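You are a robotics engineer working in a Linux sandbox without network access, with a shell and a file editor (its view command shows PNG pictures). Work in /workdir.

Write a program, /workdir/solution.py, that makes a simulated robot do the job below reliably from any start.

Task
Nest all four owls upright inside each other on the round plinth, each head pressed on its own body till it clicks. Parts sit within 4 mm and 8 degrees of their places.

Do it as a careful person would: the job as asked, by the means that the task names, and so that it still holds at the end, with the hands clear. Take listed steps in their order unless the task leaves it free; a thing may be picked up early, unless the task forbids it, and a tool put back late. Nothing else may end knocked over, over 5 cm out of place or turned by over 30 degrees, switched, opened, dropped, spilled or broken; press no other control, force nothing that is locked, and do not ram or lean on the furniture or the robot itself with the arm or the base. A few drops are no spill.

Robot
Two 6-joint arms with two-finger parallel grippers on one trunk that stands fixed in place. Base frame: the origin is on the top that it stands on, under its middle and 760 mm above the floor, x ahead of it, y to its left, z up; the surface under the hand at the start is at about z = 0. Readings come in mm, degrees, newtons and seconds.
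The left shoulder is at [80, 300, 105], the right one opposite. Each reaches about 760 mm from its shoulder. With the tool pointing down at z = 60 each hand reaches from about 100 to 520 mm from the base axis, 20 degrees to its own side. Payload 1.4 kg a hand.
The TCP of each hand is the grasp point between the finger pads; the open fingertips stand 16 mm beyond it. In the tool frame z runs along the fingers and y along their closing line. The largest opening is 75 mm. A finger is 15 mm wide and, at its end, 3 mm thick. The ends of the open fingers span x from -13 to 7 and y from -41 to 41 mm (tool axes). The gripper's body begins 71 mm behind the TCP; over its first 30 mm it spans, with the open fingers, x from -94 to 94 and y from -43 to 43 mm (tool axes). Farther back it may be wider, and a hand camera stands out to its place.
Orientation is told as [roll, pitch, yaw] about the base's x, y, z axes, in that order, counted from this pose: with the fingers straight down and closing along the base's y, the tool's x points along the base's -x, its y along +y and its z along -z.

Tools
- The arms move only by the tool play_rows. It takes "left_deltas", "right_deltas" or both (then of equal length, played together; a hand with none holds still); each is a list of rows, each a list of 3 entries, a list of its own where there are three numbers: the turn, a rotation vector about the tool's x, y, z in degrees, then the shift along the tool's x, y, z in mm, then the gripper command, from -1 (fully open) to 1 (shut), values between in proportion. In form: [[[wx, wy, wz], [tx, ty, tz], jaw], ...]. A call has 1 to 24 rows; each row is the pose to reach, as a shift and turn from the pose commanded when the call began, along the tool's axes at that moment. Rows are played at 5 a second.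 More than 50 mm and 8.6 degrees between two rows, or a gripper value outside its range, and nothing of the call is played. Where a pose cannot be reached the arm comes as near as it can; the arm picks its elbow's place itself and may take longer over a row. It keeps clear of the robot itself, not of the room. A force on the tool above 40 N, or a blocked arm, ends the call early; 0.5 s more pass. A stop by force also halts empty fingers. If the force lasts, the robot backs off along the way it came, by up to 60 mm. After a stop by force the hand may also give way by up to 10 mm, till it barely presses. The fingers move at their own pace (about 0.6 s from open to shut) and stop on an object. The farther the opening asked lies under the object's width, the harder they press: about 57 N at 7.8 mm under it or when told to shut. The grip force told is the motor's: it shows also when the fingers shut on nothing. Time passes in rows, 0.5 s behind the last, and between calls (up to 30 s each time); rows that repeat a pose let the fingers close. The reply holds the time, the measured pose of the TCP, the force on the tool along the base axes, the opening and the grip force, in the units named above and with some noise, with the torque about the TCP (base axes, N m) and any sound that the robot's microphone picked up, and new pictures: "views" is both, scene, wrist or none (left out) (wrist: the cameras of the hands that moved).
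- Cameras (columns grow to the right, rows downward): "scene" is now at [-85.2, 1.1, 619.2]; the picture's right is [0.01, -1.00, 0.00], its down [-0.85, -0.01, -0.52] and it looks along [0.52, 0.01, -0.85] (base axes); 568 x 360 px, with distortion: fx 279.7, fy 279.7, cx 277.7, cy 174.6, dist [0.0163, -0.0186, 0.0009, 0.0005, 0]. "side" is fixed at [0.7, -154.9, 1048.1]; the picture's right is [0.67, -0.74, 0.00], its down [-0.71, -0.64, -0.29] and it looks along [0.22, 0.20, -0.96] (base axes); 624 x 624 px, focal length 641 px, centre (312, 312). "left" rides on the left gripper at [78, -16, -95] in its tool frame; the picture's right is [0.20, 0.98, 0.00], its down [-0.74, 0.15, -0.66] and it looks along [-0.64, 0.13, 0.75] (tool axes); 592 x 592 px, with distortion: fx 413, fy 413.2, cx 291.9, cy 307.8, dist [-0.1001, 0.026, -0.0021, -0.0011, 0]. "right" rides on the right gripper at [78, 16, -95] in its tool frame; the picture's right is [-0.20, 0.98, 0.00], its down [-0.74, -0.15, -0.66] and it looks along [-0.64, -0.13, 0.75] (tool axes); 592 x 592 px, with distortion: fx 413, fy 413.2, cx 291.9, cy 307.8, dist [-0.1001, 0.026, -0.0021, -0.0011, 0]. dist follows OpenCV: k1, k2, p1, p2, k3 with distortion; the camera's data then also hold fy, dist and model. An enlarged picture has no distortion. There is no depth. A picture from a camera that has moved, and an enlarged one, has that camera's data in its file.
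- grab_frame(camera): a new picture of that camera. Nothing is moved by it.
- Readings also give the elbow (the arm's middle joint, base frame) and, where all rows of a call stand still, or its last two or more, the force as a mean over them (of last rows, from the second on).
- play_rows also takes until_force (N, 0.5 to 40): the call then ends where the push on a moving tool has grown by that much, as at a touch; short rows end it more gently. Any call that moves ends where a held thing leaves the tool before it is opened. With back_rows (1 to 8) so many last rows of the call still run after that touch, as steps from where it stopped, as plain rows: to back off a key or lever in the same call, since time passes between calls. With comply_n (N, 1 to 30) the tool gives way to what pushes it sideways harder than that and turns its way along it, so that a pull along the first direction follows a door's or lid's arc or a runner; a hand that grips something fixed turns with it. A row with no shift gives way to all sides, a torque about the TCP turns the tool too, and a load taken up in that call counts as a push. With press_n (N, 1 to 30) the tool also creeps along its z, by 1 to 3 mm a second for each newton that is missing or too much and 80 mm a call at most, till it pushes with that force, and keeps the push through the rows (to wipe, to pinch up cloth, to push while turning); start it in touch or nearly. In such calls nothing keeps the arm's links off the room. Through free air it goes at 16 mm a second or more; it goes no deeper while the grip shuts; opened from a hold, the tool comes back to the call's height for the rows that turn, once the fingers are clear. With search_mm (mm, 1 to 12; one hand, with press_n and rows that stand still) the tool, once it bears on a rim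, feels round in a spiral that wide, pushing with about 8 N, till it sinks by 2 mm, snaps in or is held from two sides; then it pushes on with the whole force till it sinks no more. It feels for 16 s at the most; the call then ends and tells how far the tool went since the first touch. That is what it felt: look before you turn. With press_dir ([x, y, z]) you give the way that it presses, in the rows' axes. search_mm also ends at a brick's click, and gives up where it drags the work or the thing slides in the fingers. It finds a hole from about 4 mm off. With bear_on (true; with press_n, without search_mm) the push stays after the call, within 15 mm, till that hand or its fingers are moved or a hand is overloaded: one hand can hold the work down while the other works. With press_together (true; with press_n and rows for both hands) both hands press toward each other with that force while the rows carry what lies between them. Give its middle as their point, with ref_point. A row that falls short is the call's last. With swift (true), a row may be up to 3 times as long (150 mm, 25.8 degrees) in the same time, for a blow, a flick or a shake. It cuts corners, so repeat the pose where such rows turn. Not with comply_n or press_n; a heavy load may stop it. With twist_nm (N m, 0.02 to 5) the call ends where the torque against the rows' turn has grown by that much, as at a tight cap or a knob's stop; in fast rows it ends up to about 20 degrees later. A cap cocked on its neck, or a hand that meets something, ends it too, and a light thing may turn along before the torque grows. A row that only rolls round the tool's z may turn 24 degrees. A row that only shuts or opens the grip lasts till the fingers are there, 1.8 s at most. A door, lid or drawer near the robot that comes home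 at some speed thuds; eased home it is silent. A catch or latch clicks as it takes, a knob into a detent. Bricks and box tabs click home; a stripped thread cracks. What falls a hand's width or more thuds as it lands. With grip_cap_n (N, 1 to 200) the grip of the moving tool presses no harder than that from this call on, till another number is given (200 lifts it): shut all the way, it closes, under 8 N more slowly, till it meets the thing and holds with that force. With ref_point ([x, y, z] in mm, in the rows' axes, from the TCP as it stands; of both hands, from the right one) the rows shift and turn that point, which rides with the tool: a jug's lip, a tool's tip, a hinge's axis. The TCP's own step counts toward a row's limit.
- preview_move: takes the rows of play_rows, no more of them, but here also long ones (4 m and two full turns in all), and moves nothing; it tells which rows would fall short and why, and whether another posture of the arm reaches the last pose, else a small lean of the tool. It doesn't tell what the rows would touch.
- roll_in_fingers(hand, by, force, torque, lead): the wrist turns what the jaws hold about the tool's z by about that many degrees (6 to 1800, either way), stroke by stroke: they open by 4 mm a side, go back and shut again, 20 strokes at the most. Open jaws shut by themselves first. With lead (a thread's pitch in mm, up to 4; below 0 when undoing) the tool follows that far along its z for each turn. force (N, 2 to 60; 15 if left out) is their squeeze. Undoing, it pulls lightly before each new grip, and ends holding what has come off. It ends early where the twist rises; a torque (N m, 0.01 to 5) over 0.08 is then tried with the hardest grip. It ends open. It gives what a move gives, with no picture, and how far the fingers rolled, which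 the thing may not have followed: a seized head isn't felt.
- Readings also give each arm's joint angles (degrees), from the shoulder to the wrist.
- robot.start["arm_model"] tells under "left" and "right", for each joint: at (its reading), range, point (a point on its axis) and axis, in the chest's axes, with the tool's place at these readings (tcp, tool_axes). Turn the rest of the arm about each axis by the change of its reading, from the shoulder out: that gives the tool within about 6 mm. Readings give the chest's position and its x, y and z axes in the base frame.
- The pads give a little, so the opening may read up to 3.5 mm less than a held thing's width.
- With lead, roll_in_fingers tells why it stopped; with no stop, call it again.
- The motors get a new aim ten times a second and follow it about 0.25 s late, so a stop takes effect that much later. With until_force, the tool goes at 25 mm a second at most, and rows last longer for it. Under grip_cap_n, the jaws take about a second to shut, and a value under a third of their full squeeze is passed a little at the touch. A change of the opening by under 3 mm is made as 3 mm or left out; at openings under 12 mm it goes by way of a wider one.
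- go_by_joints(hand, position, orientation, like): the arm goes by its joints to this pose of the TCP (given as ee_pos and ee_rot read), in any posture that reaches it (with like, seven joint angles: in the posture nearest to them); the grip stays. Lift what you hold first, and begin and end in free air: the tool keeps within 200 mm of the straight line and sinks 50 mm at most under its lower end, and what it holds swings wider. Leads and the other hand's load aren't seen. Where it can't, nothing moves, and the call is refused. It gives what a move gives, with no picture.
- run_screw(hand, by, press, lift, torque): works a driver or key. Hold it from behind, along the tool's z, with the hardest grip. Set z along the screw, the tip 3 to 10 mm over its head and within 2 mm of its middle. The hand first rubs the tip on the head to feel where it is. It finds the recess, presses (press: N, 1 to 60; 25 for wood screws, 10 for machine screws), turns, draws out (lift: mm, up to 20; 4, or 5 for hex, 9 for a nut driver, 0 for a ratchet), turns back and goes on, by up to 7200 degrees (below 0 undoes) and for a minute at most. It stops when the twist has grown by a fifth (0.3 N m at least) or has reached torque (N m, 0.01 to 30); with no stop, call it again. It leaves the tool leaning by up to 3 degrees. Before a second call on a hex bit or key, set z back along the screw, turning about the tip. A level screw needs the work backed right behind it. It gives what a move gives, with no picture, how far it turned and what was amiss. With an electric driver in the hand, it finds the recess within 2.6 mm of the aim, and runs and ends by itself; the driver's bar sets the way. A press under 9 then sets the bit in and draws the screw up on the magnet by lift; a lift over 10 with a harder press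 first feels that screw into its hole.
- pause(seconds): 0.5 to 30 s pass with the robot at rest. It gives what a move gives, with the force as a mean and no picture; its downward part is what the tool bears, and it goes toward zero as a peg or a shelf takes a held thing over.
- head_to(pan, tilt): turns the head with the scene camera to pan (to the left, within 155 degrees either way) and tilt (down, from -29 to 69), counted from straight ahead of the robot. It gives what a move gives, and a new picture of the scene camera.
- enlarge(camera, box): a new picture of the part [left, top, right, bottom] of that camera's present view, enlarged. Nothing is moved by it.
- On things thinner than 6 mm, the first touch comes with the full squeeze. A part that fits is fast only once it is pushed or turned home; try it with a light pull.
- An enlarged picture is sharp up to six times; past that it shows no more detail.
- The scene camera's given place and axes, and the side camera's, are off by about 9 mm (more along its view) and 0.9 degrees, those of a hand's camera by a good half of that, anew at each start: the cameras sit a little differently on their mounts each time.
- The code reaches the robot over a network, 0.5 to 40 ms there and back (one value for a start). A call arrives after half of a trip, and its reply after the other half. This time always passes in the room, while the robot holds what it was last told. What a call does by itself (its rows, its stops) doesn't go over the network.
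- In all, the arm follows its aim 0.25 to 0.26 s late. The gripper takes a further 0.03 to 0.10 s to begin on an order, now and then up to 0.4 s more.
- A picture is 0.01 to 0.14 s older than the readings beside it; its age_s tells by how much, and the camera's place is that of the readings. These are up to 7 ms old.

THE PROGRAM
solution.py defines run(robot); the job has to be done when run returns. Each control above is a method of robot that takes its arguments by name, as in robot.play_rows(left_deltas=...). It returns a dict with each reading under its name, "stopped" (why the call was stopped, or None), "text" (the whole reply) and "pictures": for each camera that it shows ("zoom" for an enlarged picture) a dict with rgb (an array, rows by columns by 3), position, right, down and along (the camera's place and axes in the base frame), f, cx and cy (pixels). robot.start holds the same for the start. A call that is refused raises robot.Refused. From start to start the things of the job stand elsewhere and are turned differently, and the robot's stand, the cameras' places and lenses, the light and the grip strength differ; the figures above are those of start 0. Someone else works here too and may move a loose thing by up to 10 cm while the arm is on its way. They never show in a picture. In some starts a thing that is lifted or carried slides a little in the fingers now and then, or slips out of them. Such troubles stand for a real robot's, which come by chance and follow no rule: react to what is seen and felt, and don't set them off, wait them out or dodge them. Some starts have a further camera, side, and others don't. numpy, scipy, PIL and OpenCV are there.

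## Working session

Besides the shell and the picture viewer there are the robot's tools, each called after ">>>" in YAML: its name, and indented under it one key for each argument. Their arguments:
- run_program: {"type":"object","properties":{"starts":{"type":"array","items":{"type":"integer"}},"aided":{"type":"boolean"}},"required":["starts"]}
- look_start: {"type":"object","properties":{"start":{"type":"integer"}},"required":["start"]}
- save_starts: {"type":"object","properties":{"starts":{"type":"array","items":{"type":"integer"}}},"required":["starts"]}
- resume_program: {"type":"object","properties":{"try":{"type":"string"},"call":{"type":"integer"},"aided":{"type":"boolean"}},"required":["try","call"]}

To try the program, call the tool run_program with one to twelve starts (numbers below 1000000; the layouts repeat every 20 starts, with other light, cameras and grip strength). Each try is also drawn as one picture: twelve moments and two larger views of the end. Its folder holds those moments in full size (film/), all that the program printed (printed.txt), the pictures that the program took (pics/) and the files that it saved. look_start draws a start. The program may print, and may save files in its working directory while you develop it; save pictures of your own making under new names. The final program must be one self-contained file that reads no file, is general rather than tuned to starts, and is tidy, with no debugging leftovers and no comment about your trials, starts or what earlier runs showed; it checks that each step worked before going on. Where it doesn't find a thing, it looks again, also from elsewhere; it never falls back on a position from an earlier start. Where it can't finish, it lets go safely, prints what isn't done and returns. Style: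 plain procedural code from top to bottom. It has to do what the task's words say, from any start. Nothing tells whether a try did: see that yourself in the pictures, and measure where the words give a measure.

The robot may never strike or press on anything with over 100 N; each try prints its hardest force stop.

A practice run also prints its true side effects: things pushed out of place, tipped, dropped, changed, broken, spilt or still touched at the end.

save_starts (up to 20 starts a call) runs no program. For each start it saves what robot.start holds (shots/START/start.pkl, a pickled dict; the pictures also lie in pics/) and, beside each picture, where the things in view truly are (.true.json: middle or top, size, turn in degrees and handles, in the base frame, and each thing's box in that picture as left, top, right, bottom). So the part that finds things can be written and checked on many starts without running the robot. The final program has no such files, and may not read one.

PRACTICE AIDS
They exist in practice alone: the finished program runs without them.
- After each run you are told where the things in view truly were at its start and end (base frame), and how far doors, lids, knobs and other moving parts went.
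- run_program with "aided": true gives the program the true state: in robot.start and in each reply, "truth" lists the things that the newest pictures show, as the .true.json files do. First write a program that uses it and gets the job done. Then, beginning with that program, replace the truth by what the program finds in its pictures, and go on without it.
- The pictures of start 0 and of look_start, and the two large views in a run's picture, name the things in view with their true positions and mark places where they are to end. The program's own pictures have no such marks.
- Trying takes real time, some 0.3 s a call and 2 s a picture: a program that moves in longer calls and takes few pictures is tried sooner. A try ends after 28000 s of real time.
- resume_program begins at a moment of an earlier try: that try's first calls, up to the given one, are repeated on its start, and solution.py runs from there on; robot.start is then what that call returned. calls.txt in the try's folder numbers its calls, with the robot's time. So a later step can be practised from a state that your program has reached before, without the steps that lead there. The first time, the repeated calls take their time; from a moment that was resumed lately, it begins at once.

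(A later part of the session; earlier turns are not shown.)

```bash
cd /workdir/dev && wc -l p*.py lib.py && cat build.sh && cat p1_see.py
```

```text
  436 p1_see.py
  178 p2_arm.py
  152 p3_look.py
  179 p4_plan.py
  399 p5_job.py
   55 p9_debug.py
   37 lib.py
 1436 total
#!/bin/bash
cd /workdir/dev
if [ "$1" = final ]; then cat p1_see.py p2_arm.py p3_look.py p4_plan.py p5_job.py | grep -v '#D$' > ../solution.py
else cat p1_see.py p2_arm.py p3_look.py p4_plan.py p5_job.py p9_debug.py $1 > ../solution.py; fi
python -c "import ast;ast.parse(open('/workdir/solution.py').read())"
"""Nest the four owls on the plinth: bodies from the outside in, the baby, then heads from the inside out.

Lengths are in mm and angles in degrees. A part is a solid of revolution; where it lies is
told by its centre and its axis, which points from its foot to its top.
"""
from types import SimpleNamespace

import cv2
import numpy as np
from scipy.ndimage import maximum_filter1d, uniform_filter1d
from scipy.spatial.transform import Rotation

UP = np.array([0.0, 0.0, 1.0])
ROUND = np.linspace(0, 2 * np.pi, 96, endpoint=False)


class Trouble(Exception):
    """A step did not work out."""


# ---------------------------------------------------------------- geometry

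def unit(vector):
    return np.asarray(vector, float) / max(np.linalg.norm(vector), 1e-12)


def turn(vector):
    """Rotation matrix of a rotation vector in radians."""
    return Rotation.from_rotvec(vector).as_matrix()


def turn_of(matrix):
    return Rotation.from_matrix(matrix).as_rotvec()


def angle(a, b):
    return np.degrees(np.arctan2(np.linalg.norm(np.cross(a, b)), np.dot(a, b)))


def swing(a, b):
    """The shortest rotation from direction a to direction b."""
    return turn(unit(np.cross(a, b)) * np.radians(angle(a, b)))


def square_to(vector, axis):
    return vector - np.dot(vector, axis) * axis


def across(axis):
    first = unit(np.cross(axis, [1.0, 0, 0] if abs(axis[0]) < 0.8 else [0, 1.0, 0]))
    return first, np.cross(axis, first)


def spokes_of(axis):
    first, second = across(axis)
    return np.outer(np.cos(ROUND), first) + np.outer(np.sin(ROUND), second)


def axes_near(axis, spread):
    """Directions about 15 degrees apart, up to spread degrees from axis."""
    first, second = across(axis)
    found = [axis]
    for tilt in np.radians(np.arange(15, spread + 1, 15)):
        for way in np.linspace(0, 2 * np.pi, max(1, round(24 * np.sin(tilt))), endpoint=False):
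            found.append(axis * np.cos(tilt) + (first * np.cos(way) + second * np.sin(way)) * np.sin(tilt))
    return found


# ---------------------------------------------------------------- the parts

HIDDEN, PAINTED, MOUTH, CREASE = range(4)

# Weights of the two colour ratios, and the range over which a pixel comes to count as that paint.
PAINT = {'red': (1.0, -0.3, 0.17, 0.36), 'blue': (-0.6, -0.8, 0.28, 0.45), 'green': (-1.0, 0.55, 0.1, 0.28),
         'yellow': (-0.5, 1.0, 0.13, 0.33), 'brown': (1.0, -0.62, 0.04, 0.1)}


def make_part(name, colour, radius, height, seat, grip):
    """seat: height of its foot over the table once nested. grip: where it is pinched, from its foot.

    The profile lists (radius, height) of the painted outside. A ring is a further edge: its kind,
    radius and height, and how its outside and its top must face a camera for it to show.
    """
    foot = [(0.73 * radius, 0), (0.92 * radius, 6), (radius, 14)]
    dome = [(radius * np.cos(a), height - 0.9 * radius * (1 - np.sin(a)))
            for a in np.radians([0, 12, 24, 36, 48, 60, 72, 82, 89])]
    kind, rim, rings = name.split()[-1], None, []
    if kind == 'body':
        profile, rim = foot + [(radius, height - 4)], 3
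        rings = [(PAINTED, radius, height - 4, (0.08, 1), 0.02), (MOUTH, radius - 4.15, height, (0.1, 1), 0.15),
                 (CREASE, radius - 4.1, height, (-1, -0.3), 0.15)]
    elif kind == 'head':
        profile, rim = [(radius, 0)] + dome, 0
        rings = [(PAINTED, radius, 0, (0.08, 1), -0.02), (MOUTH, radius - 2, 0, (-1, 1), -0.15)]
    elif kind == 'plinth':
        profile = [(radius, 0), (radius, 6.3), (radius - 0.6, 8), (33, height)]
        rings = [(CREASE, 33, height, (-1, 1), 0.1), (CREASE, 27.1, height, (-1, 1), 0.1),
                 (CREASE, 22.8, 13, (-1, -0.2), 0.1), (CREASE, 35, 13, (0, 1), 0.1)]
    else:
        profile = foot + dome
    return SimpleNamespace(name=name, kind=kind, colour=colour, radius=radius, height=height, seat=seat,
                           grip=grip, profile=np.array(profile, float), rim=rim, rings=rings)


PLINTH = make_part('plinth', 'brown', 48, 18, 0, None)
ORDER = [make_part('large body', 'red', 29, 48, 13, 34),
         make_part('medium body', 'blue', 23.5, 40, 17, 29),
         make_part('small body', 'green', 18, 32, 21, 22),
         make_part('baby', 'yellow', 12.5, 44, 25, 28),
         make_part('small head', 'green', 18, 34, 49, 15),
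         make_part('medium head', 'blue', 23.5, 44, 53, 18),
         make_part('large head', 'red', 29, 54, 57, 21)]
LARGE_BODY = ORDER[0]


def posed(part, centre, axis, match=0.0):
    return SimpleNamespace(part=part, centre=np.array(centre, float), axis=unit(axis), match=match)


def point_of(thing, level):
    """The point on the thing's axis that lies level mm over its foot."""
    return thing.centre + thing.axis * (level - thing.part.height / 2)


def moved(thing, position, axes):
    """A thing given in the tool's axes, in the base frame."""
    return posed(thing.part, position + axes @ thing.centre, axes @ thing.axis, thing.match)


def relative(thing, position, axes):
    return posed(thing.part, axes.T @ (thing.centre - position), axes.T @ thing.axis, thing.match)


def nested(part, base):
    """Where a part belongs, given where the plinth or a nested part is."""
    return posed(part, point_of(base, part.seat + part.height / 2 - base.part.seat), base.axis)


def surface_of(thing):
    profile = thing.part.profile
    rings = profile[:, 0, None, None] * spokes_of(thing.axis) + profile[:, 1, None, None] * thing.axis
    return point_of(thing, 0) + rings.reshape(-1, 3)


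# ---------------------------------------------------------------- pictures

def chroma(rgb, table):
    """Log brightness and two log colour ratios, counted from the colour of the table."""
    red, green, blue = np.moveaxis(np.log(rgb + 6), -1, 0)
    return np.stack([green, red - green - table[0], green - blue - table[1]], -1).astype(np.float32)


def table_colour(picture):
    light, first, second = np.moveaxis(chroma(cv2.blur(picture['rgb'].astype(np.float32), (3, 3)), (0, 0)), 2, 0)
    wood = (first > 0.02) & (first < 0.3) & (second > 0.16) & (second < 0.45) & (light > 4.3)
    return (np.median(first[wood]), np.median(second[wood])) if wood.sum() > 2000 else (0.17, 0.28)


def make_view(picture, table):
    """A picture without distortion, with its camera.

    'free' marks the pixels that nothing is known to hide; what lies in 'bodies' shows through their mouths only.
    """
    rgb = np.ascontiguousarray(picture['rgb'])
    focal = np.array([picture['f'], picture.get('fy', picture['f'])], float)
    middle = np.array([picture['cx'], picture['cy']], float) - 0.5
    if picture.get('dist') is not None:
        matrix = np.array([[focal[0], 0, middle[0]], [0, focal[1], middle[1]], [0, 0, 1]])
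        rgb = cv2.undistort(rgb, matrix, np.array(picture['dist'], float))
    rgb = cv2.GaussianBlur(rgb.astype(np.float32), (0, 0), 0.8)
    left, _, right = np.linalg.svd(np.array([picture['right'], picture['down'], picture['along']], float))
    return SimpleNamespace(rgb=rgb, image=chroma(rgb, table), table=table, focal=focal, middle=middle,
                           position=np.array(picture['position'], float), axes=left @ right,
                           free=np.ones(rgb.shape[:2], np.uint8), bodies=[])


def paint_share(image, colour):
    first, second, low, high = PAINT[colour]
    share = np.clip((first * image[..., 1] + second * image[..., 2] - low) / (high - low), 0, 1)
    if colour == 'yellow':
        share *= np.clip((image[..., 1] + 0.2) / 0.1, 0, 1)
    if colour == 'brown':
        share *= np.clip((0.36 - image[..., 1] + 0.3 * image[..., 2]) / 0.1, 0, 1)
    return share


def project(view, points):
    local = (points - view.position) @ view.axes.T
    return local[..., :2] / np.maximum(local[..., 2:], 1.0) * view.focal + view.middle


def ray(view, pixel):
    return unit(np.append((pixel - view.middle) / view.focal, 1.0) @ view.axes)


def scale_at(view, point):
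    """Pixels per mm."""
    return view.focal[0] / max((point - view.position) @ view.axes[2], 30)


def sample(image, pixels):
    pixels = pixels.astype(np.float32)
    return cv2.remap(image, pixels[..., 0], pixels[..., 1], cv2.INTER_LINEAR, borderMode=cv2.BORDER_REPLICATE)


def in_sight(view, pixels):
    height, width = view.free.shape
    inside = (pixels > 4).all(-1) & (pixels < [width - 5, height - 5]).all(-1)
    index = np.where(inside[..., None], pixels, 0).astype(int)
    return inside & (view.free[index[..., 1], index[..., 0]] > 0)


def unhidden(view, points):
    shows = in_sight(view, project(view, points))
    for body in view.bodies:
        rim, sight = point_of(body, body.part.height), view.position - points
        depth = (rim - points) @ body.axis
        crossing = points + sight * (depth / np.maximum(sight @ body.axis, 1e-6))[:, None]
        shows &= (depth < 0) | (np.linalg.norm(crossing - rim, axis=1) < body.part.radius - 5.3)
    return shows


def polygon(view, points):
    return cv2.convexHull(project(view, points).astype(np.float32))[:, 0]


def behind(view, *solids):
    """The view with what these convex solids hide taken out."""
    free = view.free.copy()
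    for points in solids:
        corners = np.round(polygon(view, points)).astype(np.int32)
        cv2.fillConvexPoly(free, corners, 0)
        cv2.polylines(free, [corners], True, 0, 5)
    return SimpleNamespace(**{**vars(view), 'free': free})


# ---------------------------------------------------------------- fitting a shape to a picture

def outline(view, solid, count):
    """Evenly spaced points on a solid's outline, their outward normals, and the corners they lie between."""
    flat = project(view, solid)
    order = cv2.convexHull(flat.astype(np.float32), returnPoints=False)[:, 0]
    order = np.append(order, order[0])
    steps = np.diff(flat[order], axis=0)
    lengths = np.linalg.norm(steps, axis=1) + 1e-9
    run = np.append(0, np.cumsum(lengths))
    at = (np.arange(count) + 0.5) / count * run[-1]
    k = np.searchsorted(run, at) - 1
    share = ((at - run[k]) / lengths[k])[:, None]
    normals = np.stack([steps[k, 1], -steps[k, 0]], 1) / lengths[k, None]
    normals *= np.sign(np.sum(normals * (flat[order[k]] - flat[order].mean(0)), 1))[:, None]
    points = solid[order[k]] * (1 - share) + solid[order[k + 1]] * share
    return points, normals, np.stack([order[k], order[k + 1]], 1)


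def ring_normals(view, ring):
    flat = project(view, ring)
    along = np.roll(flat, -1, 0) - np.roll(flat, 1, 0)
    normals = np.stack([along[:, 1], -along[:, 0]], 1) / (np.linalg.norm(along, axis=1)[:, None] + 1e-9)
    return normals * np.sign(np.sum(normals * (flat - flat.mean(0)), 1))[:, None]


def mouth_shows(view, thing):
    if thing.part.rim is None:
        return False
    rim = point_of(thing, thing.part.profile[thing.part.rim, 1])
    return (view.position - rim) @ (rim - thing.centre) > 0


def edges_of(view, thing):
    """Points on the edges that should show, their normals in the picture, and their kinds."""
    points, normals, corners = outline(view, surface_of(thing), 120)
    kinds = np.full(len(points), PAINTED)
    if mouth_shows(view, thing):
        kinds[(corners // len(ROUND) == thing.part.rim).all(1)] = HIDDEN
    found = [(points, normals, kinds)]
    spokes = spokes_of(thing.axis)
    for kind, radius, level, (least, most), upward in thing.part.rings:
        ring = point_of(thing, level) + radius * spokes
        sight = view.position - ring
        sight /= np.linalg.norm(sight, axis=1)[:, None]
        facing = np.sum(sight * spokes, 1)
        shows = (facing > least) & (facing < most) & (sight @ thing.axis * np.sign(upward) > abs(upward))
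        found.append((ring, ring_normals(view, ring) * (-1 if kind == PAINTED else 1), np.where(shows, kind, HIDDEN)))
    points, normals, kinds = (np.concatenate(column) for column in zip(*found))
    return points[kinds != HIDDEN], normals[kinds != HIDDEN], kinds[kinds != HIDDEN]


def seek_edges(view, colour, points, normals, kinds, reach, scale):
    """How many mm along each normal the picture's edge lies, within reach, and how clear it is."""
    pixels = project(view, points)
    pace = max(1.0, reach * scale / 16)
    narrow, deep = int(np.clip(round(scale / pace), 2, 8)), max(round(4 * scale / pace), 4)
    half = int(np.ceil(reach * scale / pace)) + 1
    steps = np.arange(-half - deep, half + narrow + 6) * pace
    grid = pixels[:, None] + steps[None, :, None] * normals[:, None]
    sideways = np.stack([-normals[:, 1], normals[:, 0]], 1)[:, None]
    colours = sum(sample(view.rgb, grid + shift * sideways) for shift in (-3, -1.5, 0, 1.5, 3)) / 5
    lines = chroma(colours, view.table)
    slope = np.gradient(lines, axis=1)
    slope -= uniform_filter1d(slope, 11, axis=1)
    sharp = np.sqrt(slope ** 2 @ [1, 3, 3])
    paint = paint_share(lines, colour)
    inside = np.roll(maximum_filter1d(paint, deep, axis=1), deep // 2 + 1, 1)
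    outside = np.roll(uniform_filter1d(paint, narrow, axis=1), -narrow // 2 - 2, 1)
    score = np.select([kinds[:, None] == PAINTED, kinds[:, None] == MOUTH],
                      [np.sqrt(sharp) * (0.25 + 0.75 * inside) * (1 - 0.9 * outside),
                       np.sqrt(np.maximum(slope[..., 0] * (1 - outside), 0))], np.sqrt(sharp))
    steep = np.linalg.norm(np.gradient(colours, axis=1), axis=2)
    score *= (steep >= np.roll(steep, 1, 1)) & (steep >= np.roll(steep, -1, 1)) & (np.abs(steps) <= half * pace)
    best = np.maximum(np.argmax(score / (1 + 0.5 * (steps / (reach * scale)) ** 2), 1), 1)
    rows = np.arange(len(best))
    before, peak, after = (steep[rows, best + k] for k in (-1, 0, 1))
    between = np.clip(0.5 * (before - after) / np.minimum(before - 2 * peak + after, -1e-9), -0.5, 0.5)
    clear = np.clip((score[rows, best] - 0.06) / 0.08, 0, 1) * unhidden(view, points)
    return (steps[best] + pace * between) / scale, clear


def edge_gradient(view, points, normals, scale):
    """How far each edge moves along its normal when its point moves in space."""
    local = (points - view.position) @ view.axes.T
    flat = normals * view.focal
    gradient = np.column_stack([flat, -np.sum(flat * local[:, :2], 1) / local[:, 2]])
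    return gradient / local[:, 2:] @ view.axes / scale


def robust_step(gradients, misses, weights, widths, damping):
    step = np.zeros(gradients.shape[1])
    for width in widths:
        weighted = gradients.T * (weights / (1 + ((misses - gradients @ step) / width) ** 2) ** 2)
        step = np.linalg.solve(weighted @ gradients + damping * np.eye(len(step)), weighted @ misses)
    return step


def fit(view, thing, reaches=(5, 5, 3, 3, 2, 2, 1.2, 1.2, 1, 1), freedom=5):
    """Move the thing till its edges lie on the picture's. 'match' is the share of them that do.

    With a freedom of 2 it only slides sideways, with 3 also along its axis, with 5 it tilts too.
    """
    for reach in reaches:
        scale = scale_at(view, thing.centre)
        points, normals, kinds = edges_of(view, thing)
        misses, clear = seek_edges(view, thing.part.colour, points, normals, kinds, reach, scale)
        shifts = edge_gradient(view, points, normals, scale)
        slides = np.array([*across(thing.axis), thing.axis])
        tilts = slides[:2] / 25
        gradients = np.column_stack([shifts @ slides.T, np.cross(points - thing.centre, shifts) @ tilts.T])
        gradients[:, freedom:] = 0
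        widths = np.maximum(reach / np.array([2, 4, 8, 8]), 0.4 / scale)
        step = robust_step(gradients, misses, clear, widths, 0.003 * reach ** 2)
        agree = clear * (np.abs(misses - gradients @ step) < max(0.3, 0.9 / scale))
        match = agree.sum() / max(unhidden(view, points).sum(), (0.4 if freedom == 5 else 0.2) * len(points))
        thing = posed(thing.part, thing.centre + step[:3] @ slides, turn(step[3:] @ tilts) @ thing.axis, match)
    return thing


def guesses(view, thing, slack, spread):
    """Rough poses near the thing's, by how well its painted area covers the picture's paint; best first."""
    part, scale, pixel = thing.part, scale_at(view, thing.centre), project(view, thing.centre)
    size = int(part.height / 2 + 0.75 * part.radius + 12)
    steps = np.arange(-size - slack, size + slack + 1)
    grid = pixel + np.stack(np.meshgrid(steps, steps), -1) * scale
    free = in_sight(view, grid).astype(np.float32)
    paint = sample(cv2.GaussianBlur(paint_share(view.image, part.colour), (0, 0), 0.4 * scale), grid)
    if part.kind != 'body':
        faces = np.zeros_like(paint)
        for contour in cv2.findContours(np.uint8(paint > 0.5), cv2.RETR_EXTERNAL, cv2.CHAIN_APPROX_SIMPLE)[0]:
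            cv2.fillConvexPoly(faces, cv2.convexHull(contour), 0.7)
        paint = np.maximum(paint, faces)
    paint *= free
    found = []
    for axis in axes_near(thing.axis, spread):
        trial = posed(part, thing.centre, axis)
        surface, area = surface_of(trial), np.zeros((2 * size + 1, 2 * size + 1), np.float32)
        cv2.fillConvexPoly(area, np.int32((polygon(view, surface) - pixel) / scale + size + 0.5), 1)
        around = cv2.dilate(area, np.ones((11, 11)))
        if mouth_shows(view, trial):
            rim = surface.reshape(-1, len(ROUND), 3)[part.rim]
            cv2.fillConvexPoly(area, np.int32((polygon(view, rim) - pixel) / scale + size + 0.5), 0)
        expected = np.maximum(cv2.matchTemplate(free, area, cv2.TM_CCORR), 0.6 * area.sum())
        stray = cv2.matchTemplate(paint, around - area, cv2.TM_CCORR)
        _, cover, _, at = cv2.minMaxLoc(cv2.matchTemplate(paint, area, cv2.TM_CCORR) / (expected + stray + 100))
        sight = ray(view, pixel + (np.array(at) - slack) * scale)
        centre = view.position + sight * view.focal[0] / scale / (sight @ view.axes[2])
        found.append(posed(part, centre, swing(thing.centre - view.position, sight) @ axis, cover))
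    return sorted(found, key=lambda guess: -guess.match)


def locate(view, thing, slack, spread=0):
    """The best fit within slack mm and spread degrees of where the thing is thought to be."""
    starts = []
    for guess in guesses(view, thing, slack, spread):
        if len(starts) < (3 if spread < 60 else 8) and all(angle(guess.axis, other.axis) > 20 for other in starts):
            starts.append(guess)
            if guess.match < 0.25:
                break
    rough = sorted((fit(view, guess, (8, 5, 5, 3, 2)) for guess in starts), key=lambda seen: -seen.match)
    return max((fit(view, seen) for seen in rough[:3]), key=lambda seen: seen.match)


def finger_corners(opening, side):
    """The last 28 mm of a finger in the tool's axes; the first four corners are its tip."""
    corners = []
    for z, back, gap, thick_front, thick_back in ((16, -4.95, -0.09, 2.66, 2.66), (-12, -29.3, 0.62, 6.96, 6.0)):
        for x, thick in ((7, thick_front), (back, thick_back)):
            corners += [[x, side * (opening / 2 + gap), z], [x, side * (opening / 2 + gap + thick), z]]
    return np.array(corners, float)


def camera_shift(view, position, axes, opening):
    """How far a hand's camera truly sits from its given place, in the tool's axes, by where the fingers show."""
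    contrast = view.image[..., 0] + 2 * view.image[..., 2]
    scale = scale_at(view, position)
    shift = None
    for _ in range(5):
        fingers = [position + finger_corners(opening, side) @ axes.T - (0 if shift is None else shift)
                   for side in (-1, 1)]
        points, normals, corners = (np.concatenate(column) for column in zip(*(outline(view, f, 70) for f in fingers)))
        points, normals = points[(corners < 4).any(1)], normals[(corners < 4).any(1)]
        if shift is None:
            steps = np.arange(-22.5, 23, 1.5)
            shifts = np.stack(np.meshgrid(steps, steps, steps), -1).reshape(-1, 3)
            pixels = project(view, points[None] - shifts[:, None])
            rise = sample(contrast, pixels + normals * scale) - sample(contrast, pixels - normals * scale)
            shift = shifts[np.argmax(np.clip(rise, -0.5, 0.5).mean(1))]
            continue
        steps = np.arange(-1.5 * scale, 1.5 * scale, 0.5)
        lines = sample(contrast, project(view, points)[:, None] + steps[None, :, None] * normals[:, None])
        rise = np.maximum(np.gradient(lines, axis=1), 0) ** 4 + 1e-12
        misses = (rise * steps).sum(1) / rise.sum(1) / scale
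        gradients = edge_gradient(view, points, normals, scale)
        step = robust_step(gradients, misses, 1.0, (1, 0.5, 0.3, 0.3), 1e-3)
        shift = shift - step
    return axes.T @ shift, np.mean(np.abs(misses - gradients @ step) < 0.3)
```

```bash
cd /workdir/dev && cat p2_arm.py p3_look.py
```

```text
# ---------------------------------------------------------------- the arms

SIDE = {'left': 1.0, 'right': -1.0}
POINTING_DOWN = np.diag([-1.0, 1.0, -1.0])
ARM_BASE = np.array([60.0, -300.0, 105.0])
UPPER_ARM, FOREARM, FOREARM_BEND = 264.0, 252.2, np.radians(13.76)
LOWEST = np.array([-120, -88, 2, -88, 2, -118])
HIGHEST = np.array([150, 118, 175, 88, 178, 118])
STICKS = np.array([0.2, 0.55, 0.45, 0.28, 0.22, 0.28])      # degrees of lead at which a joint begins to move
STIFFNESS = np.array([80, 80, 80, 10, 10, 10]) * 1000.0     # N mm per radian


def joint_angles(hand, position, axes):
    """The six joint angles for a pose of the tool, or None. The left arm is the mirror image of the right."""
    mirror = np.array([1.0, -SIDE[hand], 1.0])
    x, z = axes[:, 0] * mirror, axes[:, 2] * mirror
    wrist = position * mirror - 44.0 * x - 166.3 * z - ARM_BASE
    q1 = np.arctan2(wrist[1], wrist[0])
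    out, normal = np.array([np.cos(q1), np.sin(q1), 0]), np.array([-np.sin(q1), np.cos(q1), 0])
    link = unit(square_to(z, normal))
    far, high = (wrist - 74.0 * link) @ out - 20.0, (wrist - 74.0 * link)[2]
    cosine = (far ** 2 + high ** 2 - UPPER_ARM ** 2 - FOREARM ** 2) / (2 * UPPER_ARM * FOREARM)
    if abs(cosine) > 1:
        return None
    bend = np.arccos(cosine)
    q2 = np.arctan2(far, high) - np.arctan2(FOREARM * np.sin(bend), UPPER_ARM + FOREARM * np.cos(bend))
    q3 = bend + FOREARM_BEND
    q4 = np.pi - np.arctan2(link @ out, -link[2]) - q2 - q3
    back = np.cross(normal, link)
    q6 = np.arctan2(x @ np.cross(z, back), x @ back)
    return np.degrees([q1, q2, q3, q4, np.pi / 2 - np.arcsin(np.clip(z @ normal, -1, 1)), q6])


def tool_pose(hand, angles):
    q1, q2, q3, q4, q5, q6 = np.radians(angles)
    link = turn([0, 0, q1]) @ turn([0, q2 + q3 + q4 - np.pi, 0])
    axes = link @ turn([np.pi / 2 - q5, 0, 0]) @ turn([0, 0, -q6]) @ POINTING_DOWN
    fore = q2 + q3 - FOREARM_BEND
    wrist = turn([0, 0, q1]) @ [20 + UPPER_ARM * np.sin(q2) + FOREARM * np.sin(fore), 0,
                                UPPER_ARM * np.cos(q2) + FOREARM * np.cos(fore)]
    position = ARM_BASE + wrist - 74.0 * link[:, 2] + axes @ [44.0, 0, 166.3]
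    mirror = np.array([1.0, -SIDE[hand], 1.0])
    return position * mirror, axes * np.outer(mirror, mirror)


def leeway(angles):
    """Degrees left to the nearest joint limit."""
    return -999 if angles is None else min((angles - LOWEST).min(), (HIGHEST - angles).min())


def reach_for(hand, position, axes):
    angles = joint_angles(hand, position, axes)
    if leeway(angles) < 0:
        raise Trouble('a pose is out of reach')
    return angles


def jacobian(hand, angles, point):
    """How a point that rides with the tool moves, in mm for a degree of each joint."""
    def place(at):
        position, axes = tool_pose(hand, at)
        return position + axes @ point
    return np.array([place(angles + step) - place(angles - step) for step in np.eye(6) * 0.5]).T


def pose(cell, hand):
    axes = Rotation.from_euler('xyz', cell.read[hand + '_ee_rot'], degrees=True).as_matrix() @ POINTING_DOWN
    return np.array(cell.read[hand + '_ee_pos'], float), axes


def joints(cell, hand):
    """The joint angles as read, refined by the tool's pose, which is told more finely."""
    told = np.delete(np.array(cell.read[hand + '_joint angles'], float), 2)
    fine = joint_angles(hand, *pose(cell, hand))
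    return fine if fine is not None and np.abs(fine - told).max() < 1 else told


def opening(cell, hand):
    return cell.read[hand + '_opening']


def rows_for(cell, hand, path):
    position, axes = tool_pose(hand, cell.aim[hand])
    jaw = float(np.clip(1 - cell.width[hand] / 37.5, -1, 1))
    return [[np.degrees(turn_of(axes.T @ turned)).tolist(), (axes.T @ (place - position)).tolist(), jaw]
            for place, turned in (tool_pose(hand, angles) for angles in path)]


def play(cell, hand, path, **options):
    """Play joint angles as rows. cell.aim keeps the angles last commanded."""
    for first in range(0, len(path), 24):
        piece = path[first:first + 24]
        cell.read = cell.robot.play_rows(**{hand + '_deltas': rows_for(cell, hand, piece)}, **options)
        cell.aim[hand] = piece[-1]
        cell.clicked |= any(sound in str(cell.read.get('heard')) for sound in ('snap', 'click'))
        if cell.read['stopped']:
            cell.aim[hand] = joints(cell, hand)
            raise Trouble('the %s arm stopped: %s' % (hand, cell.read['stopped']))


def row_count(start, end, pace):
    turned = np.degrees(np.linalg.norm(turn_of(start[1].T @ end[1])))
    return int(max(1, np.ceil(np.linalg.norm(end[0] - start[0]) / pace), np.ceil(turned / 8)))


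def joint_path(hand, first, last, pace=40):
    count = row_count(tool_pose(hand, first), tool_pose(hand, last), pace)
    while True:
        path = [first + (last - first) * k / count for k in range(count + 1)]
        poses = [tool_pose(hand, angles) for angles in path]
        if all(row_count(a, b, pace) == 1 for a, b in zip(poses, poses[1:])):
            return path[1:]
        count += 1


def go_joints(cell, hand, angles, pace=40):
    play(cell, hand, joint_path(hand, cell.aim[hand], angles, pace))


def go_straight(cell, hand, position, axes, pace=20):
    start = tool_pose(hand, cell.aim[hand])
    count, spin = row_count(start, (position, axes), pace), turn_of(start[1].T @ axes)
    play(cell, hand, [reach_for(hand, start[0] + (position - start[0]) * k / count, start[1] @ turn(spin * k / count))
                      for k in range(1, count + 1)])


def set_fingers(cell, hand, width, **options):
    cell.width[hand] = width
    play(cell, hand, [cell.aim[hand]], **options)


def settle(cell, hand, position, axes, within):
    """Go to a pose, then lead each joint by what its friction holds back. Returns the miss in mm."""
    go_straight(cell, hand, position, axes)
    goal = cell.aim[hand]
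    for _ in range(3):
        miss = goal - joints(cell, hand)
        if np.linalg.norm(position - pose(cell, hand)[0]) < within or np.abs(miss).max() > 4:
            break
        go_joints(cell, hand, np.clip(cell.aim[hand] + miss, goal - 1.5, goal + 1.5))
    return np.linalg.norm(position - pose(cell, hand)[0])


def steer(cell, hand, point, target, within, tries=10):
    """Bring a point of the tool onto a target with the shoulder and two wrist joints; the others stay stuck."""
    used = [1, 3, 4]
    lead, before = np.array([0.55, 0.33, 0.28]), None
    for _ in range(tries):
        position, axes = pose(cell, hand)
        miss, now = target - position - axes @ point, joints(cell, hand)
        levers = jacobian(hand, now, point)[:, used]
        if np.linalg.norm(miss[:2]) < within and abs(miss[2]) < 1.8:
            break
        if abs(miss[2]) < 1.8:
            wanted = np.append(0, np.linalg.solve(levers[:2, 1:], miss[:2]))
        else:
            wanted = np.linalg.solve(levers, miss)
        way = np.sign(wanted) * (np.abs(wanted) * np.linalg.norm(levers, axis=0) > 0.7 * within)
        if not way.any() or np.abs(wanted).max() > 15:
            break
        if before is not None:
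            stuck = (way != 0) & (way == before[0]) & (np.abs(wanted) > 0.6 * np.abs(before[1]))
            lead = np.where(stuck, np.minimum(lead + 0.12, 1.2), np.where(way * before[0] < 0, 0.8 * lead, lead))
        aim = now + 0.4 * np.clip(cell.aim[hand] - now, -0.7, 0.7)
        aim[used] = np.where(way != 0, now[used] + wanted + way * lead, aim[used])
        go_joints(cell, hand, aim, pace=8)
        before = way, wanted
    position, axes = pose(cell, hand)
    return target - position - axes @ point


def lower_by_shoulder(cell, hand, point, depth):
    """Lower a point of the tool by one joint alone, so that the friction of the others cannot throw it aside."""
    now = joints(cell, hand)
    now[1] += depth / -jacobian(hand, now, point)[2, 1] + np.sign(depth) * STICKS[1]
    go_joints(cell, hand, now, pace=6)


# ---------------------------------------------------------------- looking

GOOD_MATCH, FAIR_MATCH = 0.6, 0.42


def begin(robot):
    """The state of the job, with each hand's camera measured against its fingers."""
    cell = SimpleNamespace(robot=robot, read=robot.start, aim={}, width={}, cameras={}, plinth=None, obstacles=[],
                           bias=np.zeros(3), play={}, in_nest=[], parked=set(), holding=None, clicked=False)
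    for hand in SIDE:
        cell.aim[hand], cell.width[hand] = joints(cell, hand), 75
        picture = robot.start['pictures'][hand]
        cell.cameras[hand] = mounted_camera(cell, hand, picture)
    return cell


def mounted_camera(cell, hand, picture):
    position, axes = pose(cell, hand)
    camera = make_view(picture, table_colour(picture))
    shift, camera.quality = camera_shift(camera, position, axes, opening(cell, hand))
    camera.position, camera.axes = axes.T @ (camera.position - position) + shift, camera.axes @ axes
    trace('camera', hand, shift, camera.quality)  #D
    return camera


def enlarged(cell, name, camera, points, margin):
    """A view of what lies within margin mm of the points."""
    pixels = project(camera, np.array(points))
    wide = margin * np.array([[scale_at(camera, point)] for point in points])
    size = np.array(camera.free.shape[::-1])
    low = np.clip((pixels - wide).min(0), 0, size - 50)
    high = np.clip((pixels + wide).max(0), low + 50, size)
    reply = cell.robot.enlarge(camera=name, box=[int(edge) for edge in (*low, *high)])
    return make_view(reply['pictures']['zoom'], camera.table)


def look(cell, hand, points=None, margin=0):
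    position, axes = pose(cell, hand)
    camera = SimpleNamespace(**vars(cell.cameras[hand]))
    camera.position, camera.axes = position + axes @ camera.position, camera.axes @ axes.T
    if points is None:
        view = make_view(cell.robot.grab_frame(camera=hand)['pictures'][hand], camera.table)
    else:
        view = enlarged(cell, hand, camera, points, margin)
    view.position, view.axes = camera.position, camera.axes
    return view


def at_level(view, sight, level):
    return view.position + sight * (level - view.position[2]) / min(sight[2], -0.05)


def patches(view, colour):
    """Points at about a part's height behind the patches of a colour that have about a part's size."""
    mask = cv2.morphologyEx(np.uint8(paint_share(view.image, colour) > 0.5), cv2.MORPH_CLOSE, np.ones((5, 5)))
    _, _, boxes, middles = cv2.connectedComponentsWithStats(mask & view.free)
    found = []
    for box, middle in sorted(zip(boxes[1:], middles[1:]), key=lambda patch: -patch[0][4]):
        point = at_level(view, ray(view, middle), 25)
        scale = scale_at(view, point)
        if (box[4] > 70 * scale ** 2 and box[2:4].max() < 150 * scale and 40 < point[0] < 540 and abs(point[1]) < 600
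                and all(np.linalg.norm(point - other) > 22 for other in found)):
            found.append(point)
    return found


def on_paper(view, thing):
    """Whether the thing is only a picture on the leaflet."""
    steps = np.column_stack([np.cos(ROUND), np.sin(ROUND)]) * scale_at(view, thing.centre)
    ring = project(view, thing.centre) + steps[None] * (thing.part.radius + np.array([14, 30]))[:, None, None]
    around = sample(view.image, ring)
    return np.mean((around[..., 2] < -0.08) & (around[..., 0] > 4.9), axis=1).max() > 0.6


def recognise(view, part, point, slack):
    """The part, whichever way it lies, near a point."""
    seen = locate(view, posed(part, point, UP), slack, 0 if part is PLINTH else 30)
    if seen.match < 0.75 and part is not PLINTH:
        seen = max(seen, locate(view, posed(part, point, UP), slack, 180), key=lambda thing: thing.match)
    return seen


def on_table(view, thing):
    """The thing moved along the line of sight till it lies on the table, which tells distance better than size."""
    level = thing.centre[2] - surface_of(thing)[:, 2].min() + (0 if thing.part is PLINTH else 4)
    return posed(thing.part, at_level(view, unit(thing.centre - view.position), level), thing.axis, thing.match)


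def nest_solids(cell):
    return [nested(part, cell.plinth) for part in cell.in_nest]


def off_nest(cell, point):
    return not cell.in_nest or np.linalg.norm((point - cell.plinth.centre)[:2]) > 45


def identify(cell, view, part, point):
    """The part, if it is what lies on the table at this point, and not a picture or its owl's other half."""
    def merit(thing):
        return thing.match - 0.08 * (thing.axis[2] < -0.5)

    seen = recognise(view, part, point, 25)
    placed = on_table(view, seen)
    far = np.linalg.norm(seen.centre - view.position) / np.linalg.norm(placed.centre - view.position)
    trace_seen(view, 'spot far %.2f paper %d' % (far, on_paper(view, placed)), seen, quiet=True)  #D
    if seen.match < 0.45 or abs(far - 1) > 0.15 or on_paper(view, placed) or not off_nest(cell, placed.centre):
        return None
    for other in ORDER:
        if other.colour == part.colour and other is not part and other not in cell.in_nest:
            rival = recognise(view, other, point, 25)
            trace('   rival', rival.match, rival.axis)  #D
            if merit(rival) > merit(seen) + 0.03:
                return None
    return posed(part, placed.centre, placed.axis, merit(seen))


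def survey(cell, part, pan):
    """Look over the table with the head's camera. Notes the plinth and what is in the way, and returns the part."""
    picture = cell.robot.head_to(pan=pan, tilt=58)['pictures']['scene']
    camera = cell.cameras['scene'] = make_view(picture, table_colour(picture))
    tiles = [enlarged(cell, 'scene', camera, [[x, middle + y, 20.0] for x in (110, 460) for y in (-190, 190)], 20)
             for middle in (-330, 0, 330)]
    if not cell.in_nest:
        plinths = [identify(cell, tile, PLINTH, point) for tile in tiles for point in patches(tile, 'brown')[:4]]
        cell.plinth = max(filter(None, plinths), key=lambda thing: thing.match, default=None)
        if cell.plinth is None:
            return None
        cell.plinth.axis = UP
    cell.bias, cell.obstacles, places = np.zeros(3), [], []
    for tile in tiles:
        tile = behind(tile, *(surface_of(thing) for thing in nest_solids(cell)))
        for colour in ('red', 'blue', 'green', 'yellow'):
            loose = [other for other in ORDER if other.colour == colour and other not in cell.in_nest]
            for point in patches(tile, colour) if loose else []:
                rough = max((locate(tile, posed(other, point, UP), 22) for other in loose), key=lambda thing: thing.match)
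                if rough.match > 0.3 and off_nest(cell, point):
                    cell.obstacles.append(on_table(tile, rough))
                if colour == part.colour and off_nest(cell, point) and all(np.linalg.norm(point - p) > 15 for p in places):
                    places.append(point)
    found = []
    for point in sorted(places, key=lambda point: np.linalg.norm(point - cell.plinth.centre))[:8]:
        view = behind(enlarged(cell, 'scene', camera, [point], 58), *(surface_of(thing) for thing in nest_solids(cell)))
        found.append(identify(cell, view, part, point))
        if found[-1] and found[-1].match > 0.75:
            break
    thing = max(filter(None, found), key=lambda thing: thing.match, default=None)
    if thing:
        cell.obstacles = [other for other in cell.obstacles if np.linalg.norm(other.centre - thing.centre) > part.radius + 5]
        trace_things([thing, cell.plinth]); trace('   obstacles', *(o.centre[:2].round() for o in cell.obstacles))  #D
    return thing
```

```bash
cd /workdir/dev && cat p4_plan.py
```

```text
# ---------------------------------------------------------------- choosing grips

PINCH = np.array([1.0, 0.0, 12.0])          # where the fingers hold a part, in the tool's axes
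FINGERTIP = np.array([5.0, 0.0, 16.0])      # where the shut fingers press
NESTING_LEANS = (18, 12, 26, 34, 44, 54, 62)


def outward(hand, point):
    return unit((point - ARM_BASE * [1, -SIDE[hand], 1]) * [1, 1, 0])


def held_as(part, lean, level):
    """The part in the tool's axes, pinched at a level; held upright, the tool leans forward by lean."""
    axis = -np.array([np.sin(np.radians(lean)), 0, np.cos(np.radians(lean))])
    return posed(part, PINCH - axis * (level - part.height / 2), axis)


def tool_for(thing, held, closing):
    """The pose of the tool that has the held part where the thing is, with the fingers closing along closing."""
    def frame(axis, hint):
        second = unit(square_to(hint, axis))
        return np.column_stack([axis, second, np.cross(axis, second)])
    axes = frame(thing.axis, closing) @ frame(held.axis, np.array([0, 1.0, 0])).T
    return thing.centre - axes @ held.centre, axes


def finger_points(width):
    return np.array([[x, side * (width / 2 + out), z] for side in (-1, 1)
                     for z, back, thick in ((16, -5, 3), (2, -17, 5), (-12, -29, 7), (-30, -42, 12), (-50, -45, 20))
                     for x in np.linspace(back, 7, 3) for out in (0, thick)])


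PALM = np.array([[x, y, -62] for x in np.linspace(-100, 100, 9) for y in np.linspace(-48, 48, 5)]
                + [[x, y, -62] for x in (-30, 0, 30) for y in (-76, 76)]
                + [[x, y, z] for x in (-100, 112) for y in (-48, 0, 48) for z in (-85, -110, -140)], float)


def distance_to(points, thing):
    along = (points - thing.centre) @ thing.axis
    aside = np.linalg.norm(points - thing.centre - np.outer(along, thing.axis), axis=1) - thing.part.radius
    beyond = np.abs(along) - thing.part.height / 2
    return (np.hypot(np.maximum(aside, 0), np.maximum(beyond, 0)) + np.minimum(np.maximum(aside, beyond), 0)).min()


def effort(hand, tool, shape, obstacles, floor):
    """How awkward a pose is: near the joints' limits, twisted, or close to other things. Infinite if it can't be had."""
    angles = joint_angles(hand, *tool)
    if leeway(angles) < 3:
        return np.inf
    points = tool[0] + shape @ tool[1].T
    room = min([distance_to(points, thing) for thing in obstacles], default=99)
    if points[:, 2].min() < floor + 1 or room < -2:
        return np.inf
    return ((max(0, 18 - leeway(angles)) / 5) ** 2 + (angles[5] / 50) ** 2 + ((angles[4] - 90) / 25) ** 2
            + (max(0, 14 - room) / 4) ** 2)


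def best_closing(hand, thing, held, width, obstacles, floor):
    """The least awkward way round its axis to have the held part where the thing is, as (effort, closing)."""
    shape = np.vstack([finger_points(width), PALM])
    ways = [(effort(hand, tool_for(thing, held, way), shape, obstacles, floor), way) for way in spokes_of(thing.axis)[::4]]
    return min(ways, key=lambda pair: pair[0])


def in_the_way(cell):
    """All that stands on the table, shifted by the bias that the hand's camera has shown against the head's."""
    return [posed(thing.part, thing.centre + cell.bias, thing.axis)
            for thing in cell.obstacles + [cell.plinth] + nest_solids(cell)]


def open_width(part):
    return min(75, 2 * part.radius + 22)


def release_level(held):
    """How high the foot is when the part is let go: on its seat, or as deep as the fingers can follow it."""
    part = held.part
    if part is LARGE_BODY:
        return part.seat + 0.5
    fingers = ((finger_points(2 * part.radius) - point_of(held, 0)) @ held.axis).min()
    return max(part.seat + (3 if part.kind == 'head' else 0), LARGE_BODY.seat + LARGE_BODY.height + 2 - fingers)


def at_foot(part, foot, axis):
    return posed(part, foot + axis * part.height / 2, axis)


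def nesting_way(cell, hand, held):
    goal = at_foot(held.part, point_of(cell.plinth, release_level(held)), UP)
    return best_closing(hand, goal, held, 2 * held.part.radius + 8, cell.obstacles, 0)


def taking_way(cell, hand, thing, held):
    floor = min(surface_of(thing)[:, 2].min(), 8 + cell.bias[2])
    return best_closing(hand, thing, held, open_width(thing.part), in_the_way(cell), floor)


def direct_grips(cell, thing, hands):
    """Grips with which the thing can go straight into the nest."""
    found = []
    for hand in hands:
        for lean in NESTING_LEANS:
            held = held_as(thing.part, lean, thing.part.grip)
            cost, closing = taking_way(cell, hand, thing, held)
            if cost < np.inf:
                cost += nesting_way(cell, hand, held)[0] + ((lean - 18) / 16) ** 2 - SIDE[hand] * thing.centre[1] / 300
                found.append(SimpleNamespace(cost=cost, hand=hand, held=held, closing=closing, stopover=None))
    return sorted((grip for grip in found if grip.cost < np.inf), key=lambda grip: grip.cost)


def free_place(cell, hand):
    """A bare spot of the table, well away from the other things and handy for this arm."""
    camera, things = cell.cameras['scene'], in_the_way(cell)

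    def merit(place):
        around = place + np.array([15, 35, 55])[:, None, None] * spokes_of(UP)
        bare = np.mean(np.abs(sample(camera.image, project(camera, around))[..., 1:]).max(-1) < 0.09)
        room = min(np.linalg.norm((thing.centre - place)[:2]) - thing.part.radius for thing in things)
        return 100 * bare + min(room, 100) - 0.25 * abs(np.linalg.norm(place[:2] - [60, 300 * SIDE[hand]]) - 300)

    return max((np.array([x, y * SIDE[hand], 0.0]) for x in range(160, 361, 25) for y in range(0, 321, 20)), key=merit)


def turning_grips(cell, thing, hands):
    """Grips with which the thing can be put down again, upright or lying so that it can then be nested."""
    part, found = thing.part, []
    for hand in hands:
        place, stopovers = free_place(cell, hand), []
        stopovers.append((0, at_foot(part, place, UP)))
        for heading in np.radians([-60, -30, 0, 30, 60]):
            lying = posed(part, place + UP * part.radius, turn(UP * heading) @ -outward(hand, place))
            stopovers += [(4 + grip.cost, lying) for grip in direct_grips(cell, lying, [hand])[:1]]
        for lean in range(-150, 181, 15):
            held = held_as(part, lean, min(part.grip, part.height / 2 + 2))
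            cost, closing = taking_way(cell, hand, thing, held)
            for later, stopover in stopovers if cost < np.inf else []:
                total = cost + later + taking_way(cell, hand, stopover, held)[0]
                found.append(SimpleNamespace(cost=total, hand=hand, held=held, closing=closing, stopover=stopover))
    return sorted((grip for grip in found if grip.cost < np.inf), key=lambda grip: grip.cost)


def raised(hand, angles, height):
    """The angles with the shoulder alone turned back till the tool is higher by height."""
    angles = angles.copy()
    for _ in range(4):
        angles[1] += height / 4 / min(jacobian(hand, angles, PINCH)[2, 1], -2)
    return angles


def above(hand, tool, height):
    """Angles for the tool lifted along its fingers' faces, or as near to that as the arm can come."""
    position, axes = tool
    way = unit(square_to(UP, axes[:, 1]))
    for straight in np.linspace(height, 0, 5):
        angles = joint_angles(hand, position + way * min(straight, 45) + UP * max(straight - 45, 0), axes)
        if leeway(angles) > 3 or straight == 0 and leeway(angles) > 0:
            return raised(hand, angles, height - straight)
    raise Trouble('a pose is out of reach')


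def arm_can(cell, hand, path):
    """Whether the arm can pass through these angles without meeting the robot."""
    reply = cell.robot.preview_move(**{hand + '_deltas': rows_for(cell, hand, path)})
    trace('preview', reply['text'][:300]) if 'every row is in reach' not in reply['text'].lower() else None  #D
    return 'every row is in reach' in reply['text'].lower()


def choose_grip(cell, thing, hands):
    grips = direct_grips(cell, thing, hands)[:4]
    if not grips or grips[0].cost > 22:
        grips = sorted(grips + turning_grips(cell, thing, hands)[:6], key=lambda grip: grip.cost + 8 * bool(grip.stopover))
    for grip in grips:
        tool = tool_for(thing, grip.held, grip.closing)
        if arm_can(cell, grip.hand, [above(grip.hand, tool, height) for height in (85, 40, 0)]):
            trace('grip', grip.hand, 'cost %.1f' % grip.cost, 'lean %.0f' % np.degrees(np.arctan2(-grip.held.axis[0], -grip.held.axis[2])), 'q', joint_angles(grip.hand, *tool).round(), 'stopover', grip.stopover and (grip.stopover.centre, grip.stopover.axis))  #D
            return grip
    raise Trouble('no grip reaches the ' + thing.part.name)
```

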